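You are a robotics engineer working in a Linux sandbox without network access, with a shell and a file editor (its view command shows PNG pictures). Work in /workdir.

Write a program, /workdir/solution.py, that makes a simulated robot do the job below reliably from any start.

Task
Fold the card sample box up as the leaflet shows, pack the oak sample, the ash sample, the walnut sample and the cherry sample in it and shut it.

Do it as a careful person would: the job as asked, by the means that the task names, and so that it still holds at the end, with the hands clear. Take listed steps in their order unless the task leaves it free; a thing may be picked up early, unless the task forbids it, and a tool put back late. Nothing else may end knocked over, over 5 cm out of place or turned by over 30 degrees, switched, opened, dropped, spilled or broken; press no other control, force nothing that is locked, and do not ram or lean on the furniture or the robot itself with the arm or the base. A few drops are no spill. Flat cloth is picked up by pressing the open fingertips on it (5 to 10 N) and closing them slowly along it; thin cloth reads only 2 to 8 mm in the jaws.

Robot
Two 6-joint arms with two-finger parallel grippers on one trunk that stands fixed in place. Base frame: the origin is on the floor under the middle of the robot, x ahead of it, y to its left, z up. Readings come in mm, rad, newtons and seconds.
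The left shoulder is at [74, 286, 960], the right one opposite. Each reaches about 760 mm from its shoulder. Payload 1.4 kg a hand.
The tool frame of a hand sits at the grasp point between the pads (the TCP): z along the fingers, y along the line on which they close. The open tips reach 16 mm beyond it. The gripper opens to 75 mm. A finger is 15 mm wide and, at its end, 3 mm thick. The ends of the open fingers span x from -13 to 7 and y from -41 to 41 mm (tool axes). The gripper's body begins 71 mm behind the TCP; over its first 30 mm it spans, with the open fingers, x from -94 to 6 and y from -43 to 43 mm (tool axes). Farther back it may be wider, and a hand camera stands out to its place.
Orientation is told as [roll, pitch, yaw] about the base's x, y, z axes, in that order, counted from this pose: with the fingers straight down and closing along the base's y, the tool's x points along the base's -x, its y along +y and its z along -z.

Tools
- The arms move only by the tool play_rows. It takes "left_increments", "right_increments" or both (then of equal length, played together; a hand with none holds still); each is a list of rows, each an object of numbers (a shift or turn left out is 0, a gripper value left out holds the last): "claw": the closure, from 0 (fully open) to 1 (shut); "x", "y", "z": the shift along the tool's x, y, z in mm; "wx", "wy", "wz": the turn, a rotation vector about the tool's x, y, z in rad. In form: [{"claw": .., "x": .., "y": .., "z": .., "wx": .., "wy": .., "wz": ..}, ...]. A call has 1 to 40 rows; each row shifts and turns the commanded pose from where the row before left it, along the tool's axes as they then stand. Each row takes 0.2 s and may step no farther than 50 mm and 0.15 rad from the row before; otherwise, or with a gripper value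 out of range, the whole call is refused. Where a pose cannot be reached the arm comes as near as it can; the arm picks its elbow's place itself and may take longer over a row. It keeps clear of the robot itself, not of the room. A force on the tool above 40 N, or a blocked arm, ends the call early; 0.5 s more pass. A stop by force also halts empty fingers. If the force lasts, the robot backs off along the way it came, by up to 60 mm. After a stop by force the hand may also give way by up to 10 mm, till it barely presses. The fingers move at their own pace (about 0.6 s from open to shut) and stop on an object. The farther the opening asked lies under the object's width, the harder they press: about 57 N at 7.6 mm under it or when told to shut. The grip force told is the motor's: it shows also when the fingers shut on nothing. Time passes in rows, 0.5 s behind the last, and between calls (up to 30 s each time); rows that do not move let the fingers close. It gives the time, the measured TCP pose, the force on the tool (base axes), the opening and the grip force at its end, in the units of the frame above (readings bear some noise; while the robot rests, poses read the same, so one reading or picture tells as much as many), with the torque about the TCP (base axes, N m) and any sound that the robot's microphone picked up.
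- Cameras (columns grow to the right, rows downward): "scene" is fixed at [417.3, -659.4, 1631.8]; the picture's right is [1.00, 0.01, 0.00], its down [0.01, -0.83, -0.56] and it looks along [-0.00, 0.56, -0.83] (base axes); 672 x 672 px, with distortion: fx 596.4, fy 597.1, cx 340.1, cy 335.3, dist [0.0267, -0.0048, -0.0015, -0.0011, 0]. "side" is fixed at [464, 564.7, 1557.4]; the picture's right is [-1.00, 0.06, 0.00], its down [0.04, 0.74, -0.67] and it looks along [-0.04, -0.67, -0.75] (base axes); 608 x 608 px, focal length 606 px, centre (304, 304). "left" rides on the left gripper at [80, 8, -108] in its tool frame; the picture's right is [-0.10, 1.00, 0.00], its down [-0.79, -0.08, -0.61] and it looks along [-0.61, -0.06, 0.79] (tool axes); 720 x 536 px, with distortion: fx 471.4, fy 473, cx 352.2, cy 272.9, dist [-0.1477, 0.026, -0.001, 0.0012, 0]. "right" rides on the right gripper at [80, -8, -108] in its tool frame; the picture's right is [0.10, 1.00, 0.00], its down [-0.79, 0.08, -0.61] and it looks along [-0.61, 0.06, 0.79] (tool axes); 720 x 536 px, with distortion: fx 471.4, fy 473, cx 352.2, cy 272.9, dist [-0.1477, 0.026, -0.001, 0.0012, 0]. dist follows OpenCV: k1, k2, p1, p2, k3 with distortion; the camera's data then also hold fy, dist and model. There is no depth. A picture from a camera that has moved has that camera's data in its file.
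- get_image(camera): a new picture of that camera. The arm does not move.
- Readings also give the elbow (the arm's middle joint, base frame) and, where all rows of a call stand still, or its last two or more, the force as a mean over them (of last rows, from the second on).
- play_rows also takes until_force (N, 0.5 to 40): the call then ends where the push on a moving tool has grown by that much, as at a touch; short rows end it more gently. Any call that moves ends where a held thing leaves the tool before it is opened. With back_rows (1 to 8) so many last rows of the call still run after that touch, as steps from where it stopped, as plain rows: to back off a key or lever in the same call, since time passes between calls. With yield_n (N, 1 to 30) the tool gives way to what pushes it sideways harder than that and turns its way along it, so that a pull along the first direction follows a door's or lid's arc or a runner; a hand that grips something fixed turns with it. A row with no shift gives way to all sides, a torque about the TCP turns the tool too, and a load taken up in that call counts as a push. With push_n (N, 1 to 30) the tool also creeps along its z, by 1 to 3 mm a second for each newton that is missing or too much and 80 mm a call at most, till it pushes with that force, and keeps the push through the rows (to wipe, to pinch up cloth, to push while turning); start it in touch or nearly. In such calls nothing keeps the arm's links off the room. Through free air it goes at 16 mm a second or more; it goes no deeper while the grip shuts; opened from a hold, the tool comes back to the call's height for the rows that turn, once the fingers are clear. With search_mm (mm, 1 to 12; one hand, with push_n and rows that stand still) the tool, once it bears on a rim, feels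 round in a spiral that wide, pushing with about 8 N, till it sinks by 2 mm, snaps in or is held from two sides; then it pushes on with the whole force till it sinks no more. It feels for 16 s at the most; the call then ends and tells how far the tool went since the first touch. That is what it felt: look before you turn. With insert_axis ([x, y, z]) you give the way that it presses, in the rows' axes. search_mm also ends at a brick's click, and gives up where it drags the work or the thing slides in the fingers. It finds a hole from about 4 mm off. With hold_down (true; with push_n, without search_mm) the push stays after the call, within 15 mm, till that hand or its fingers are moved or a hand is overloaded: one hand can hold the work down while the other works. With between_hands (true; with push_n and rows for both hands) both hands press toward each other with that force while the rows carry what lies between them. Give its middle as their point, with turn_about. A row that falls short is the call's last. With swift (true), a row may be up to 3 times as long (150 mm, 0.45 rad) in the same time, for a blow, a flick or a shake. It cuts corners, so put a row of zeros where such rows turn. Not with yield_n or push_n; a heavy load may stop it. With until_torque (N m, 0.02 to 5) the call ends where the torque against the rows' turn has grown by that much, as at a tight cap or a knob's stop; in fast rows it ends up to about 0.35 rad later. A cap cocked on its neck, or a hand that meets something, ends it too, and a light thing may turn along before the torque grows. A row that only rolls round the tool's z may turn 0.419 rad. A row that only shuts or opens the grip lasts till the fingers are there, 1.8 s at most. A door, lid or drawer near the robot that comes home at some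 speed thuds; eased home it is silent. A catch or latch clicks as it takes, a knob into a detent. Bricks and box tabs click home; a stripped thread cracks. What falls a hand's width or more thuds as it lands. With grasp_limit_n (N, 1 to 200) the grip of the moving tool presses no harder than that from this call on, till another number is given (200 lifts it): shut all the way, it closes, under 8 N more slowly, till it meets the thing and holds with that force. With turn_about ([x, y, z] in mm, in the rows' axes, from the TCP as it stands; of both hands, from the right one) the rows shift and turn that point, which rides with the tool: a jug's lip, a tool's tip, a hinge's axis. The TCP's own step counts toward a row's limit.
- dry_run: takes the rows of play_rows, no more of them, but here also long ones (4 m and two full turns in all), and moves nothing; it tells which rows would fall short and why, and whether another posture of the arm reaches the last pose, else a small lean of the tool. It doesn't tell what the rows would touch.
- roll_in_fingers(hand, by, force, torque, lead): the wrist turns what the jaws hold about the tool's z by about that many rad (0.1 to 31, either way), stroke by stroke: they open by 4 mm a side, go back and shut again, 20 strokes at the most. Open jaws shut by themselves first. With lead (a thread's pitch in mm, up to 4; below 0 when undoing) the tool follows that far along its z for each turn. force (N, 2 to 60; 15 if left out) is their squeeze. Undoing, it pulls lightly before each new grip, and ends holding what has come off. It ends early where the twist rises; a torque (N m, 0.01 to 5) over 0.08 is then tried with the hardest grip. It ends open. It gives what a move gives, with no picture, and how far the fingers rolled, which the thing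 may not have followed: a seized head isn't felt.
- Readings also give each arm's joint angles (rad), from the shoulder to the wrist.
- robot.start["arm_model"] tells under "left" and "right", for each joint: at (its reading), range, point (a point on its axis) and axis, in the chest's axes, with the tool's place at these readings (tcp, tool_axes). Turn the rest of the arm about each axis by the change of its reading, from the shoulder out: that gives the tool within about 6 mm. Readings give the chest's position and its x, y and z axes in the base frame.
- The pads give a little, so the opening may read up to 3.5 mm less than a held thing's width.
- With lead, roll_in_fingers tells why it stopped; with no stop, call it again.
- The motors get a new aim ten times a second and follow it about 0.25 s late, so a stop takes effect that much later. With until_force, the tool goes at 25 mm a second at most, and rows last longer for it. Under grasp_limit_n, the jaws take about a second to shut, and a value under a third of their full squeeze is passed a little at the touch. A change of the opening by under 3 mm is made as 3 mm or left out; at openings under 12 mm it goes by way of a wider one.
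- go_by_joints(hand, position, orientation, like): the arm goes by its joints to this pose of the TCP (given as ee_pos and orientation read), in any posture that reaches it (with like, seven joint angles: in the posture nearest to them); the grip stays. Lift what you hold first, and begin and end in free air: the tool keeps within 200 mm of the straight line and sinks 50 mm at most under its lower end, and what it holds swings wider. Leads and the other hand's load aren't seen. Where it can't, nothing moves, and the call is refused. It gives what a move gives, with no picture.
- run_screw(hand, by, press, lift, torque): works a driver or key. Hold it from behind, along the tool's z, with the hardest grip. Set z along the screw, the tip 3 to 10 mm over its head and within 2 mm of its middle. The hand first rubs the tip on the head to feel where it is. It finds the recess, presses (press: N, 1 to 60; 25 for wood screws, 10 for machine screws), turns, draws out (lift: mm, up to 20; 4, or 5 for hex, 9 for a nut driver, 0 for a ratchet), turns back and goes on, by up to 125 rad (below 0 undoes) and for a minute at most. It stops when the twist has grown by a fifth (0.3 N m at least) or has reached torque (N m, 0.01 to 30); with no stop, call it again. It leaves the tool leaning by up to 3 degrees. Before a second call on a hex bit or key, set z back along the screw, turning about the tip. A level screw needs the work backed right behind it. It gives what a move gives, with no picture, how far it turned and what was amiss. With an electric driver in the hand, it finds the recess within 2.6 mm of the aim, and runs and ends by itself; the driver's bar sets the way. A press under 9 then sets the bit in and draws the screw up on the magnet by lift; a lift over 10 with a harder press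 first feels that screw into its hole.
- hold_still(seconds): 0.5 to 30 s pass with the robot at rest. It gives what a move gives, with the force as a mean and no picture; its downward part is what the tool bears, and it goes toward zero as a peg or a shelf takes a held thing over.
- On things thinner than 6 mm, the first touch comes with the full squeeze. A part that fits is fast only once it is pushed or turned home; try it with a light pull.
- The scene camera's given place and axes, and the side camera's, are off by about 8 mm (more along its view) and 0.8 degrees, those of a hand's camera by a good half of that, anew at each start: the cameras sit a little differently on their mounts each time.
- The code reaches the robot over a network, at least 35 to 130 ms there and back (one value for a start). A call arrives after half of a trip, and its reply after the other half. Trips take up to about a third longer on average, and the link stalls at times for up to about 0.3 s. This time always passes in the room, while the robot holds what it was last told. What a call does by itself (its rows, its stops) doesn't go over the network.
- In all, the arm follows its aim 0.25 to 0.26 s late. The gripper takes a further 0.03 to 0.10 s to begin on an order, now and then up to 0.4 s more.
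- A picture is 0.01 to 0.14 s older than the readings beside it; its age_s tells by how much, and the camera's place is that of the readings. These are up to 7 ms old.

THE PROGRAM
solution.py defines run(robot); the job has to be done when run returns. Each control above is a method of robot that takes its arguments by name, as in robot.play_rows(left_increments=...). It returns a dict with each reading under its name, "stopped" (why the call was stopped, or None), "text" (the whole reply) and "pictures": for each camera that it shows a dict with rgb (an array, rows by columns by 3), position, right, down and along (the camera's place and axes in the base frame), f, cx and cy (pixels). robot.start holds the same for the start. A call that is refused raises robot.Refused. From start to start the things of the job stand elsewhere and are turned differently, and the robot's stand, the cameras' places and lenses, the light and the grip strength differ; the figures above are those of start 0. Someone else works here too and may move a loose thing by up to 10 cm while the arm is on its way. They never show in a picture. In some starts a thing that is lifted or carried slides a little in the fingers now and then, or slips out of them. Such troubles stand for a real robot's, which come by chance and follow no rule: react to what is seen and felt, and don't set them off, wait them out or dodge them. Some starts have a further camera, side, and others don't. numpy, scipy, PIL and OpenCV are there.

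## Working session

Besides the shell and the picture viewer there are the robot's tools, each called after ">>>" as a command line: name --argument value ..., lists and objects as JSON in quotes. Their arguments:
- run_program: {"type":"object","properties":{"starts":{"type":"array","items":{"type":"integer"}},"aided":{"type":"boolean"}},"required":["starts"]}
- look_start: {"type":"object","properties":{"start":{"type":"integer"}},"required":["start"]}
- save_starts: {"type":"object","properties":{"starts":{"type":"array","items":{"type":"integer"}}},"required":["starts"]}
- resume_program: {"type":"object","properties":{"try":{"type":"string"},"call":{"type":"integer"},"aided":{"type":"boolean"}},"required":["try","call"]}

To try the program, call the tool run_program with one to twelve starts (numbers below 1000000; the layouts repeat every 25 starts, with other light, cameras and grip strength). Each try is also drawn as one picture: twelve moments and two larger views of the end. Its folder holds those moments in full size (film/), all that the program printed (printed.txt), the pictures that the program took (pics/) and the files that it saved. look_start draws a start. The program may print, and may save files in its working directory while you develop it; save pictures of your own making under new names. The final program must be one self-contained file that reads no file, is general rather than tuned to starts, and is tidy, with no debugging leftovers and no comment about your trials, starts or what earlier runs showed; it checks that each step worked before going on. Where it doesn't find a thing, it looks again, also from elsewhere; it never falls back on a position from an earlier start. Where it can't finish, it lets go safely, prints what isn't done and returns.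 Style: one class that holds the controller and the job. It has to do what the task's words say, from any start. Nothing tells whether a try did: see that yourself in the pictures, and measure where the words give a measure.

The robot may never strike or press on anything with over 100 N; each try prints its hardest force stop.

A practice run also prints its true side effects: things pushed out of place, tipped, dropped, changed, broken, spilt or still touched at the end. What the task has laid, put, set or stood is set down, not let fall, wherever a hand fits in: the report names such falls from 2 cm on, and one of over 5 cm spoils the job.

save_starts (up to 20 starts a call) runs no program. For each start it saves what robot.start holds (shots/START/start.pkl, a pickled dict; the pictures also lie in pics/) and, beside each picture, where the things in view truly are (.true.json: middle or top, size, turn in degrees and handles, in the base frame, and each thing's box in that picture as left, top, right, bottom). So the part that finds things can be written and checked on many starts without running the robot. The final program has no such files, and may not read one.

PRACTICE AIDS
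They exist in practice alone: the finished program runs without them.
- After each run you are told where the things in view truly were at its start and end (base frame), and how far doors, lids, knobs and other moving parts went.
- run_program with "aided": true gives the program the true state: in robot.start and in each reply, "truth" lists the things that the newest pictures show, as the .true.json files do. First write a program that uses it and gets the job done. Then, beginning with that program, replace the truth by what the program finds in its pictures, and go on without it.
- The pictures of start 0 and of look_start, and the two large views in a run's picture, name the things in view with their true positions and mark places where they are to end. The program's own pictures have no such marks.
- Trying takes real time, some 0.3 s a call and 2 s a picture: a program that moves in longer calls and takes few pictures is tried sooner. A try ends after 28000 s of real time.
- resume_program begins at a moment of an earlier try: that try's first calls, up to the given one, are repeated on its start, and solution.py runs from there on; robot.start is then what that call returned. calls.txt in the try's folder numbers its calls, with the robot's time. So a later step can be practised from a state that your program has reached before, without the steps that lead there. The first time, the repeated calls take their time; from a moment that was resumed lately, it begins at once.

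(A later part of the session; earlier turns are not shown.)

>>> run_program --starts '[1,2,5,8,12,19]' --aided true

```text
start 1: the program ran to its end; ended at 1763 s after 1081 calls; force stops 0; side effects: none; picture: runs/060_start1/film.png
truly, at the start (base frame, mm): card sample box middle [467.0, 1.0, 741.0], turned -1.0 degrees; oak sample middle [578.0, -382.0, 748.0], turned 118.0 degrees; card sample box inside top [467.0, 3.0, 743.0], turned -1.0 degrees; ash sample middle [425.0, -283.0, 748.0], turned -22.0 degrees; walnut sample middle [309.0, 160.0, 748.0], turned -68.0 degrees; cherry sample middle [510.0, 429.0, 748.0], turned 1.0 degrees; card sample box left back ear middle [352.0, 102.0, 741.0], turned to 0.0 degrees (shut 90.0, open 0.0); card sample box left side middle [351.0, 2.0, 741.0], turned to 0.0 degrees (shut 90.0, open 0.0); card sample box left lid wing middle [363.0, 201.0, 741.0], turned to 0.0 degrees (shut 90.0, open 0.0); card sample box back wall middle [467.0, 102.0, 741.0], turned to -0.0 degrees (shut 90.0, open 0.0); card sample box left front ear middle [350.0, -101.0, 741.0], turned to -0.0 degrees (shut 90.0, open 0.0); card sample box lid middle [468.0, 197.0, 741.0], turned to 0.0 degrees (shut 90.0, open 0.0); card sample box wall top middle [465.0, -127.0, 741.0], turned to -0.0 degrees (shut 90.0, open 0.0); card sample box inner wall middle [465.0, -154.0, 741.0], turned to 0.0 degrees (shut 90.0, open 0.0); card sample box front wall middle [466.0, -100.0, 741.0], turned to -0.0 degrees (shut 90.0, open 0.0); card sample box lid flap middle [469.0, 288.0, 741.0], turned to 0.0 degrees (shut 90.0, open 0.0)
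truly, at the end (base frame, mm): card sample box middle [386.0, -115.0, 742.0], turned 1.0 degrees; oak sample middle [578.0, -382.0, 748.0], turned 118.0 degrees; card sample box inside top [386.0, -113.0, 743.0], turned 1.0 degrees; ash sample middle [421.0, -390.0, 748.0], turned -14.0 degrees; walnut sample middle [404.0, 389.0, 748.0], turned 16.0 degrees; cherry sample middle [510.0, 429.0, 748.0], turned 1.0 degrees; card sample box wall top middle [387.0, -188.0, 790.0], turned to 90.2 degrees (shut 90.0, open 0.0); card sample box lid flap middle [383.0, 172.0, 745.0], turned to 9.2 degrees (shut 90.0, open 0.0); card sample box left lid wing middle [290.0, 83.0, 758.0], turned to 67.7 degrees (shut 90.0, open 0.0); card sample box left front ear middle [324.0, -189.0, 766.0], turned to 89.6 degrees (shut 90.0, open 0.0); card sample box front wall middle [387.0, -192.0, 766.0], turned to 89.4 degrees (shut 90.0, open 0.0); card sample box inner wall middle [387.0, -185.0, 766.0], turned to 88.9 degrees (shut 90.0, open 0.0); card sample box lid middle [384.0, 81.0, 741.0], turned to 0.0 degrees (shut 90.0, open 0.0); card sample box right front ear middle [449.0, -188.0, 766.0], turned to 89.6 degrees (shut 90.0, open 0.0); card sample box right lid wing middle [469.0, 85.0, 760.0], turned to 96.3 degrees (shut 90.0, open 0.0); card sample box left side middle [294.0, -116.0, 766.0], turned to 89.3 degrees (shut 90.0, open 0.0)
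truly, parts that move: card sample box left back ear turns from 90 (shut) to 0 (open) degrees: 0 at the start, -72.5 to 159.7 on the way, 86.1 at the end; card sample box left side turns from 90 (shut) to 0 (open) degrees: 0 at the start, 0 to 159.5 on the way, 89.3 at the end; card sample box left lid wing turns from 90 (shut) to 0 (open) degrees: 0 at the start, 0 to 166.3 on the way, 67.7 at the end; card sample box back wall turns from 90 (shut) to 0 (open) degrees: -0 at the start, -0.1 to 0.7 on the way, -0 at the end; card sample box left front ear turns from 90 (shut) to 0 (open) degrees: -0 at the start, -72.6 to 162.2 on the way, 89.6 at the end; card sample box lid turns from 90 (shut) to 0 (open) degrees: 0 at the start, -0.1 to 0.1 on the way, 0 at the end; card sample box wall top turns from 90 (shut) to 0 (open) degrees: -0 at the start, -0.1 to 91.1 on the way, 90.2 at the end; card sample box inner wall turns from 90 (shut) to 0 (open) degrees: 0 at the start, -0.7 to 130.1 on the way, 88.9 at the end
folding the near wing

start 2: the program ran to its end; ended at 645 s after 326 calls; force stops 0; side effects: none; picture: runs/060_start2/film.png
truly, at the start (base frame, mm): card sample box middle [457.0, -10.0, 741.0], turned 10.0 degrees; oak sample middle [637.0, -257.0, 748.0], turned 111.0 degrees; card sample box inside top [457.0, -9.0, 743.0], turned 10.0 degrees; ash sample middle [428.0, -258.0, 748.0], turned 161.0 degrees; walnut sample middle [479.0, 378.0, 748.0], turned 49.0 degrees; cherry sample middle [379.0, 437.0, 748.0], turned 38.0 degrees; card sample box left lid wing middle [319.0, 168.0, 741.0], turned to 0.0 degrees (shut 90.0, open 0.0); card sample box left back ear middle [326.0, 68.0, 741.0], turned to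 0.0 degrees (shut 90.0, open 0.0); card sample box lid middle [423.0, 183.0, 741.0], turned to 0.0 degrees (shut 90.0, open 0.0); card sample box lid flap middle [407.0, 273.0, 741.0], turned to 0.0 degrees (shut 90.0, open 0.0); card sample box back wall middle [440.0, 89.0, 741.0], turned to -0.0 degrees (shut 90.0, open 0.0); card sample box left side middle [343.0, -30.0, 741.0], turned to 0.0 degrees (shut 90.0, open 0.0); card sample box right lid wing middle [526.0, 204.0, 741.0], turned to 0.0 degrees (shut 90.0, open 0.0); card sample box right back ear middle [553.0, 109.0, 741.0], turned to 0.0 degrees (shut 90.0, open 0.0); card sample box left front ear middle [362.0, -131.0, 741.0], turned to -0.0 degrees (shut 90.0, open 0.0); card sample box right side middle [571.0, 10.0, 741.0], turned to 0.0 degrees (shut 90.0, open 0.0)
truly, at the end (base frame, mm): card sample box middle [396.0, -104.0, 742.0], turned 2.0 degrees; oak sample middle [637.0, -257.0, 748.0], turned 111.0 degrees; card sample box inside top [395.0, -102.0, 743.0], turned 2.0 degrees; ash sample middle [421.0, -386.0, 748.0], turned 166.0 degrees; walnut sample middle [479.0, 378.0, 748.0], turned 49.0 degrees; cherry sample middle [379.0, 437.0, 748.0], turned 38.0 degrees; card sample box inner wall middle [400.0, -259.0, 744.0], turned to 5.2 degrees (shut 90.0, open 0.0); card sample box lid flap middle [388.0, 183.0, 742.0], turned to 0.0 degrees (shut 90.0, open 0.0); card sample box wall top middle [399.0, -232.0, 742.0], turned to 1.7 degrees (shut 90.0, open 0.0); card sample box left lid wing middle [285.0, 92.0, 742.0], turned to 0.0 degrees (shut 90.0, open 0.0); card sample box lid middle [390.0, 92.0, 741.0], turned to 0.0 degrees (shut 90.0, open 0.0); card sample box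 front wall middle [398.0, -205.0, 742.0], turned to -0.1 degrees (shut 90.0, open 0.0); card sample box left front ear middle [283.0, -210.0, 746.0], turned to -0.0 degrees (shut 90.0, open 0.0); card sample box right front ear middle [514.0, -203.0, 745.0], turned to -0.0 degrees (shut 90.0, open 0.0); card sample box right lid wing middle [495.0, 98.0, 742.0], turned to 0.0 degrees (shut 90.0, open 0.0); card sample box left back ear middle [278.0, -7.0, 746.0], turned to 0.0 degrees (shut 90.0, open 0.0)
truly, parts that move: card sample box left lid wing turns from 90 (shut) to 0 (open) degrees: 0 at the start, 0 to 0 on the way, 0 at the end; card sample box left back ear turns from 90 (shut) to 0 (open) degrees: 0 at the start, 0 to 0 on the way, 0 at the end; card sample box lid turns from 90 (shut) to 0 (open) degrees: 0 at the start, -0.1 to 0 on the way, 0 at the end; card sample box lid flap turns from 90 (shut) to 0 (open) degrees: 0 at the start, 0 to 0.1 on the way, 0 at the end; card sample box back wall turns from 90 (shut) to 0 (open) degrees: -0 at the start, -0 to 0.1 on the way, 0.1 at the end; card sample box left side turns from 90 (shut) to 0 (open) degrees: 0 at the start, 0 to 29.3 on the way, 10 at the end; card sample box right lid wing turns from 90 (shut) to 0 (open) degrees: 0 at the start, 0 to 0 on the way, 0 at the end; card sample box right back ear turns from 90 (shut) to 0 (open) degrees: 0 at the start, 0 to 0 on the way, 0 at the end
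creasing the inner wall

start 5: the program ran to its end; ended at 2114 s after 1382 calls; force stops 0; side effects: none; picture: runs/060_start5/film.png
truly, at the start (base frame, mm): card sample box middle [461.0, -126.0, 741.0], turned -27.0 degrees; oak sample middle [586.0, -474.0, 748.0], turned 112.0 degrees; card sample box inside top [462.0, -125.0, 743.0], turned -27.0 degrees; ash sample middle [533.0, -375.0, 748.0], turned 38.0 degrees; walnut sample middle [405.0, 203.0, 748.0], turned 171.0 degrees; cherry sample middle [630.0, 284.0, 748.0], turned -57.0 degrees; card sample box inner wall middle [392.0, -265.0, 741.0], turned to 0.0 degrees (shut 90.0, open 0.0); card sample box wall top middle [404.0, -241.0, 741.0], turned to -0.0 degrees (shut 90.0, open 0.0); card sample box front wall middle [416.0, -216.0, 741.0], turned to -0.0 degrees (shut 90.0, open 0.0); card sample box left back ear middle [403.0, 15.0, 741.0], turned to 0.0 degrees (shut 90.0, open 0.0); card sample box left front ear middle [312.0, -166.0, 741.0], turned to -0.0 degrees (shut 90.0, open 0.0); card sample box right front ear middle [518.0, -270.0, 741.0], turned to -0.0 degrees (shut 90.0, open 0.0); card sample box left side middle [358.0, -74.0, 741.0], turned to 0.0 degrees (shut 90.0, open 0.0); card sample box left lid wing middle [457.0, 99.0, 741.0], turned to 0.0 degrees (shut 90.0, open 0.0); card sample box right side middle [565.0, -178.0, 741.0], turned to 0.0 degrees (shut 90.0, open 0.0); card sample box back wall middle [507.0, -36.0, 741.0], turned to -0.0 degrees (shut 90.0, open 0.0)
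truly, at the end (base frame, mm): card sample box middle [419.0, -162.0, 741.0], turned 0.0 degrees; oak sample middle [457.0, -177.0, 751.0], turned 83.0 degrees; card sample box inside top [419.0, -161.0, 743.0], turned 0.0 degrees; ash sample middle [376.0, -171.0, 751.0], turned 93.0 degrees; walnut sample middle [378.0, -127.0, 751.0], turned -87.0 degrees; cherry sample middle [457.0, -133.0, 751.0], turned -97.0 degrees; card sample box wall top middle [419.0, -236.0, 790.0], turned to 89.3 degrees (shut 90.0, open 0.0); card sample box front wall middle [419.0, -239.0, 766.0], turned to 89.4 degrees (shut 90.0, open 0.0); card sample box inner wall middle [419.0, -232.0, 766.0], turned to 89.9 degrees (shut 90.0, open 0.0); card sample box lid flap middle [419.0, -106.0, 933.0], turned to 19.8 degrees (shut 90.0, open 0.0); card sample box left side middle [328.0, -162.0, 766.0], turned to 91.6 degrees (shut 90.0, open 0.0); card sample box left lid wing middle [335.0, -93.0, 846.0], turned to 96.6 degrees (shut 90.0, open 0.0); card sample box lid middle [420.0, -75.0, 848.0], turned to 53.5 degrees (shut 90.0, open 0.0); card sample box right side middle [510.0, -163.0, 766.0], turned to 91.6 degrees (shut 90.0, open 0.0); card sample box right lid wing middle [506.0, -94.0, 846.0], turned to 91.5 degrees (shut 90.0, open 0.0); card sample box left back ear middle [356.0, -88.0, 765.0], turned to 88.3 degrees (shut 90.0, open 0.0)
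truly, parts that move: card sample box inner wall turns from 90 (shut) to 0 (open) degrees: 0 at the start, 0 to 128.4 on the way, 89.9 at the end; card sample box wall top turns from 90 (shut) to 0 (open) degrees: -0 at the start, -0.1 to 91.1 on the way, 89.3 at the end; card sample box front wall turns from 90 (shut) to 0 (open) degrees: -0 at the start, -0.2 to 90.6 on the way, 89.4 at the end; card sample box left back ear turns from 90 (shut) to 0 (open) degrees: 0 at the start, -38.8 to 157.1 on the way, 88.3 at the end; card sample box left front ear turns from 90 (shut) to 0 (open) degrees: -0 at the start, -38.9 to 159 on the way, 89.6 at the end; card sample box right front ear turns from 90 (shut) to 0 (open) degrees: -0 at the start, -19.6 to 161.9 on the way, 89.6 at the end; card sample box left side turns from 90 (shut) to 0 (open) degrees: 0 at the start, 0 to 149.9 on the way, 91.6 at the end; card sample box left lid wing turns from 90 (shut) to 0 (open) degrees: 0 at the start, 0 to 170.8 on the way, 96.6 at the end
shutting the box

start 8: the program ran to its end; ended at 2071 s after 1327 calls; force stops 0; side effects: none; picture: runs/060_start8/film.png
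truly, at the start (base frame, mm): card sample box middle [514.0, 74.0, 741.0], turned 151.0 degrees; oak sample middle [516.0, -287.0, 748.0], turned -34.0 degrees; card sample box inside top [513.0, 72.0, 743.0], turned 151.0 degrees; ash sample middle [433.0, -335.0, 748.0], turned -87.0 degrees; walnut sample middle [417.0, 335.0, 748.0], turned -153.0 degrees; cherry sample middle [633.0, 371.0, 748.0], turned 82.0 degrees; card sample box right side middle [413.0, 129.0, 741.0], turned to 0.0 degrees (shut 90.0, open 0.0); card sample box right front ear middle [462.0, 219.0, 741.0], turned to -0.0 degrees (shut 90.0, open 0.0); card sample box right back ear middle [365.0, 41.0, 741.0], turned to 0.0 degrees (shut 90.0, open 0.0); card sample box front wall middle [562.0, 162.0, 741.0], turned to -0.0 degrees (shut 90.0, open 0.0); card sample box wall top middle [576.0, 186.0, 741.0], turned to -0.0 degrees (shut 90.0, open 0.0); card sample box inner wall middle [588.0, 210.0, 741.0], turned to 0.0 degrees (shut 90.0, open 0.0); card sample box back wall middle [466.0, -15.0, 741.0], turned to -0.0 degrees (shut 90.0, open 0.0); card sample box right lid wing middle [326.0, -51.0, 741.0], turned to 0.0 degrees (shut 90.0, open 0.0); card sample box lid middle [420.0, -98.0, 741.0], turned to 0.0 degrees (shut 90.0, open 0.0); card sample box lid flap middle [376.0, -178.0, 741.0], turned to 0.0 degrees (shut 90.0, open 0.0)
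truly, at the end (base frame, mm): card sample box middle [408.0, 127.0, 741.0], turned 176.0 degrees; oak sample middle [445.0, 93.0, 751.0], turned -93.0 degrees; card sample box inside top [408.0, 125.0, 743.0], turned 176.0 degrees; ash sample middle [368.0, 98.0, 751.0], turned -93.0 degrees; walnut sample middle [371.0, 152.0, 751.0], turned 85.0 degrees; cherry sample middle [448.0, 152.0, 751.0], turned 85.0 degrees; card sample box wall top middle [413.0, 200.0, 790.0], turned to 89.1 degrees (shut 90.0, open 0.0); card sample box front wall middle [413.0, 204.0, 766.0], turned to 89.4 degrees (shut 90.0, open 0.0); card sample box inner wall middle [412.0, 197.0, 766.0], turned to 90.1 degrees (shut 90.0, open 0.0); card sample box lid flap middle [400.0, 16.0, 933.0], turned to 54.0 degrees (shut 90.0, open 0.0); card sample box lid middle [400.0, 10.0, 848.0], turned to 34.7 degrees (shut 90.0, open 0.0); card sample box right side middle [316.0, 133.0, 766.0], turned to 89.2 degrees (shut 90.0, open 0.0); card sample box left lid wing middle [486.0, 22.0, 854.0], turned to 96.5 degrees (shut 90.0, open 0.0); card sample box left side middle [499.0, 121.0, 766.0], turned to 89.2 degrees (shut 90.0, open 0.0); card sample box back wall middle [401.0, 35.0, 760.0], turned to 48.3 degrees (shut 90.0, open 0.0); card sample box right back ear middle [338.0, 57.0, 766.0], turned to 86.4 degrees (shut 90.0, open 0.0)
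truly, parts that move: card sample box right side turns from 90 (shut) to 0 (open) degrees: 0 at the start, -0.2 to 158.4 on the way, 89.2 at the end; card sample box right front ear turns from 90 (shut) to 0 (open) degrees: -0 at the start, -68.9 to 157.8 on the way, 89.6 at the end; card sample box right back ear turns from 90 (shut) to 0 (open) degrees: 0 at the start, -68.9 to 155.9 on the way, 86.4 at the end; card sample box front wall turns from 90 (shut) to 0 (open) degrees: -0 at the start, -0.3 to 90.5 on the way, 89.4 at the end; card sample box wall top turns from 90 (shut) to 0 (open) degrees: -0 at the start, -0.2 to 90.6 on the way, 89.1 at the end; card sample box inner wall turns from 90 (shut) to 0 (open) degrees: 0 at the start, -0.1 to 129.6 on the way, 90.1 at the end; card sample box back wall turns from 90 (shut) to 0 (open) degrees: -0 at the start, -0.1 to 90.6 on the way, 48.3 at the end; card sample box right lid wing turns from 90 (shut) to 0 (open) degrees: 0 at the start, 0 to 167.3 on the way, 94 at the end
shutting the box

start 12: the program ran to its end; ended at 1479 s after 929 calls; force stops 0; side effects: none; picture: runs/060_start12/film.png
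truly, at the start (base frame, mm): card sample box middle [445.0, -132.0, 741.0], turned 14.0 degrees; oak sample middle [467.0, -399.0, 748.0], turned -169.0 degrees; card sample box inside top [445.0, -130.0, 743.0], turned 14.0 degrees; ash sample middle [367.0, -400.0, 748.0], turned 130.0 degrees; walnut sample middle [411.0, 349.0, 748.0], turned 45.0 degrees; cherry sample middle [485.0, 234.0, 748.0], turned 20.0 degrees; card sample box left side middle [333.0, -160.0, 741.0], turned to 0.0 degrees (shut 90.0, open 0.0); card sample box left front ear middle [358.0, -259.0, 741.0], turned to -0.0 degrees (shut 90.0, open 0.0); card sample box front wall middle [470.0, -229.0, 741.0], turned to -0.0 degrees (shut 90.0, open 0.0); card sample box left lid wing middle [294.0, 36.0, 741.0], turned to 0.0 degrees (shut 90.0, open 0.0); card sample box left back ear middle [308.0, -63.0, 741.0], turned to 0.0 degrees (shut 90.0, open 0.0); card sample box wall top middle [477.0, -256.0, 741.0], turned to -0.0 degrees (shut 90.0, open 0.0); card sample box inner wall middle [483.0, -282.0, 741.0], turned to 0.0 degrees (shut 90.0, open 0.0); card sample box lid middle [397.0, 59.0, 741.0], turned to 0.0 degrees (shut 90.0, open 0.0); card sample box back wall middle [420.0, -34.0, 741.0], turned to -0.0 degrees (shut 90.0, open 0.0); card sample box lid flap middle [374.0, 147.0, 741.0], turned to 0.0 degrees (shut 90.0, open 0.0)
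truly, at the end (base frame, mm): card sample box middle [388.0, -101.0, 742.0], turned 2.0 degrees; oak sample middle [467.0, -399.0, 748.0], turned -169.0 degrees; card sample box inside top [388.0, -100.0, 743.0], turned 2.0 degrees; ash sample middle [367.0, -400.0, 748.0], turned 130.0 degrees; walnut sample middle [411.0, 349.0, 748.0], turned 45.0 degrees; cherry sample middle [421.0, 449.0, 748.0], turned 22.0 degrees; card sample box wall top middle [392.0, -207.0, 783.0], turned to 46.6 degrees (shut 90.0, open 0.0); card sample box inner wall middle [391.0, -184.0, 794.0], turned to 62.6 degrees (shut 90.0, open 0.0); card sample box lid flap middle [378.0, 184.0, 749.0], turned to 22.2 degrees (shut 90.0, open 0.0); card sample box left front ear middle [327.0, -178.0, 767.0], turned to 87.4 degrees (shut 90.0, open 0.0); card sample box front wall middle [392.0, -193.0, 761.0], turned to 52.1 degrees (shut 90.0, open 0.0); card sample box left lid wing middle [277.0, 94.0, 747.0], turned to 18.4 degrees (shut 90.0, open 0.0); card sample box lid middle [381.0, 95.0, 742.0], turned to -0.0 degrees (shut 90.0, open 0.0); card sample box right front ear middle [456.0, -173.0, 769.0], turned to 88.3 degrees (shut 90.0, open 0.0); card sample box left side middle [296.0, -105.0, 766.0], turned to 87.3 degrees (shut 90.0, open 0.0); card sample box right lid wing middle [485.0, 102.0, 747.0], turned to 19.1 degrees (shut 90.0, open 0.0)
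truly, parts that move: card sample box left side turns from 90 (shut) to 0 (open) degrees: 0 at the start, 0 to 159.3 on the way, 87.3 at the end; card sample box left front ear turns from 90 (shut) to 0 (open) degrees: -0 at the start, -72.3 to 162.2 on the way, 87.4 at the end; card sample box front wall turns from 90 (shut) to 0 (open) degrees: -0 at the start, -0.2 to 90.9 on the way, 52.1 at the end; card sample box left lid wing turns from 90 (shut) to 0 (open) degrees: 0 at the start, 0 to 41.6 on the way, 18.4 at the end; card sample box left back ear turns from 90 (shut) to 0 (open) degrees: 0 at the start, -72.2 to 161.8 on the way, 88 at the end; card sample box wall top turns from 90 (shut) to 0 (open) degrees: -0 at the start, -0.1 to 92.4 on the way, 46.6 at the end; card sample box inner wall turns from 90 (shut) to 0 (open) degrees: 0 at the start, 0 to 111.8 on the way, 62.6 at the end; card sample box lid turns from 90 (shut) to 0 (open) degrees: 0 at the start, 0 to 0.1 on the way, -0 at the end
rolling the inner wall in

start 19: the program ran to its end; ended at 1243 s after 748 calls; force stops 0; side effects: none; picture: runs/060_start19/film.png
truly, at the start (base frame, mm): card sample box middle [355.0, -59.0, 741.0], turned -26.0 degrees; oak sample middle [487.0, -287.0, 748.0], turned -78.0 degrees; card sample box inside top [355.0, -57.0, 743.0], turned -26.0 degrees; ash sample middle [403.0, -425.0, 748.0], turned 176.0 degrees; walnut sample middle [336.0, 339.0, 748.0], turned -70.0 degrees; cherry sample middle [584.0, 232.0, 748.0], turned 18.0 degrees; card sample box right front ear middle [412.0, -202.0, 741.0], turned to -0.0 degrees (shut 90.0, open 0.0); card sample box left back ear middle [296.0, 82.0, 741.0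], turned to 0.0 degrees (shut 90.0, open 0.0); card sample box left lid wing middle [349.0, 166.0, 741.0], turned to 0.0 degrees (shut 90.0, open 0.0); card sample box front wall middle [310.0, -149.0, 741.0], turned to -0.0 degrees (shut 90.0, open 0.0); card sample box wall top middle [298.0, -174.0, 741.0], turned to -0.0 degrees (shut 90.0, open 0.0); card sample box inner wall middle [286.0, -198.0, 741.0], turned to 0.0 degrees (shut 90.0, open 0.0); card sample box right side middle [458.0, -110.0, 741.0], turned to 0.0 degrees (shut 90.0, open 0.0); card sample box back wall middle [400.0, 31.0, 741.0], turned to -0.0 degrees (shut 90.0, open 0.0); card sample box lid middle [442.0, 117.0, 741.0], turned to 0.0 degrees (shut 90.0, open 0.0); card sample box left side middle [251.0, -7.0, 741.0], turned to 0.0 degrees (shut 90.0, open 0.0)
truly, at the end (base frame, mm): card sample box middle [356.0, -101.0, 742.0], turned -12.0 degrees; oak sample middle [495.0, -374.0, 748.0], turned -100.0 degrees; card sample box inside top [357.0, -100.0, 743.0], turned -12.0 degrees; ash sample middle [403.0, -425.0, 748.0], turned 176.0 degrees; walnut sample middle [336.0, 339.0, 748.0], turned -70.0 degrees; cherry sample middle [584.0, 232.0, 748.0], turned 18.0 degrees; card sample box inner wall middle [326.0, -247.0, 759.0], turned to 35.6 degrees (shut 90.0, open 0.0); card sample box left lid wing middle [294.0, 115.0, 748.0], turned to 22.1 degrees (shut 90.0, open 0.0); card sample box right front ear middle [430.0, -221.0, 765.0], turned to -2.8 degrees (shut 90.0, open 0.0); card sample box wall top middle [331.0, -227.0, 742.0], turned to 8.4 degrees (shut 90.0, open 0.0); card sample box lid flap middle [414.0, 180.0, 745.0], turned to 10.6 degrees (shut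 90.0, open 0.0); card sample box front wall middle [336.0, -200.0, 742.0], turned to 0.0 degrees (shut 90.0, open 0.0); card sample box lid middle [395.0, 91.0, 742.0], turned to -0.0 degrees (shut 90.0, open 0.0); card sample box left front ear middle [228.0, -175.0, 763.0], turned to -31.9 degrees (shut 90.0, open 0.0); card sample box left back ear middle [304.0, -14.0, 769.0], turned to 86.6 degrees (shut 90.0, open 0.0); card sample box right side middle [449.0, -120.0, 765.0], turned to 83.1 degrees (shut 90.0, open 0.0)
truly, parts that move: card sample box right front ear turns from 90 (shut) to 0 (open) degrees: -0 at the start, -19.8 to 1.7 on the way, -2.8 at the end; card sample box left back ear turns from 90 (shut) to 0 (open) degrees: 0 at the start, -66.6 to 157.1 on the way, 86.6 at the end; card sample box left lid wing turns from 90 (shut) to 0 (open) degrees: 0 at the start, 0 to 49.9 on the way, 22.1 at the end; card sample box front wall turns from 90 (shut) to 0 (open) degrees: -0 at the start, -1 to 0.3 on the way, 0 at the end; card sample box wall top turns from 90 (shut) to 0 (open) degrees: -0 at the start, -0.1 to 26.2 on the way, 8.4 at the end; card sample box inner wall turns from 90 (shut) to 0 (open) degrees: 0 at the start, 0 to 72.6 on the way, 35.6 at the end; card sample box right side turns from 90 (shut) to 0 (open) degrees: 0 at the start, 0 to 144.4 on the way, 83.1 at the end; card sample box back wall turns from 90 (shut) to 0 (open) degrees: -0 at the start, -0 to 0.2 on the way, 0 at the end
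folding the far front ear in
```

```bash
cd /workdir; ls; ls runs | tail -20; cat exp.py; wc -l src/*
```

```text
__pycache__
build.sh
cal1.py
cal2.py
core.py
dev.py
exp.py
fake.py
final.py
fit0.py
fit1.py
fk.py
fkall.sh
geo0.py
id1.py
job.py
last.py
lib.py
mk.sh
model.py
mont.py
o1.py
o2.py
o3.py
old
opt.py
ov.py
pics
q.py
reach.py
rect0.py
rect1.py
runs
shots
solution.py
src
start0
t1.py
t2.py
t3.py
t4.py
t5.py
t6.py
t7.py
t8.py
tr.py
tr.sh
v
wrap.py
047_start12
048_start12
049_start12
050_start12
051_start12
052_start12
053_start12
054_start12
055_start12
056_start12
057_start12
058_start0
058_start23
058_start4
060_start1
060_start12
060_start19
060_start2
060_start5
060_start8
from wrap import *
VAR={'A':(16,0,27),'B':(16,8,27),'C':(11,8,24),'D':(21,8,27)}
class Exp(Dev):
    n=0
    def pinch(self, hand, name, top):
        self.act='pinch'; key='ABCD'[(self.st+self.n)%4]; self.n+=1; S,L,N=VAR[key]
        hinge, outward, length, side = FLAPS[name]
        behind = 66 - length
        def jaws(angle, gap=None, push=0, order=None, height=0, share=1, lateral=0):
            span = np.array([behind + length * cos(angle), length * sin(angle) - CARD])
            way = self.way(np.r_[hinge, CARD + height] - behind * outward, outward * span[1] - UP * span[0], side, gap or size(span), -push*UP-max(0,lateral-push*max(0,unit(span)[1]))*outward, pad=-outward)
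            return way._replace(gap=order, at=way.at * (1, share, 1))
        self.travel(hand, jaws(0, 75, 0, 75, 60))
        self.move({hand: jaws(0, 75, 0, 75, 8)}, grasp_limit_n=200)
        self.move({hand: [jaws(0, 75, 1, height=-2, share=0), jaws(0, 75, 8, share=0)]}, pace=GENTLY)
        self.move({hand: jaws(0, 75, N, share=0.65)}, pace=8)
        self.move({hand: [jaws(0, None, N, 0, share=0.65)] * 6}, grasp_limit_n=S)
        self.move({hand: jaws(0, None, N, share=0.65, lateral=L)}, pace=5)
        log=['%.0f/%.0f'%(self.read_gap(hand),self.reading[hand+'_grasp_force'])]
        for angle in np.linspace(0, top, top // 4 + 1)[1:]:
            gap=self.read_gap(hand)
            self.move({hand: jaws(angle, None, N, lateral=L)}, turn=0.025)
            log.append('%.0f:%.1f/%.0f'%(self.true_angles()[name],self.read_gap(hand),self.reading[hand+'_grasp_force']))
            if self.read_gap(hand)<gap-7: break
        print('  P',key,name,'from %.0f'%self.angles[name],' '.join(log))
        self.move({hand: [jaws(angle, None, N, 75)] + [jaws(angle, 75, N, 75)] * 2 + [jaws(angle, 75, 0, 75), jaws(angle, 75, 0, 75, 30), jaws(0, 75, 0, 75, 90)]})
  279 src/1_head.py
  230 src/2_arm.py
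  198 src/3_sight.py
   41 src/4_calib.py
   36 src/5_spot.py
  123 src/6_survey.py
  125 src/7_samples.py
  350 src/8_fold.py
   91 src/9_job.py
 1473 total
```

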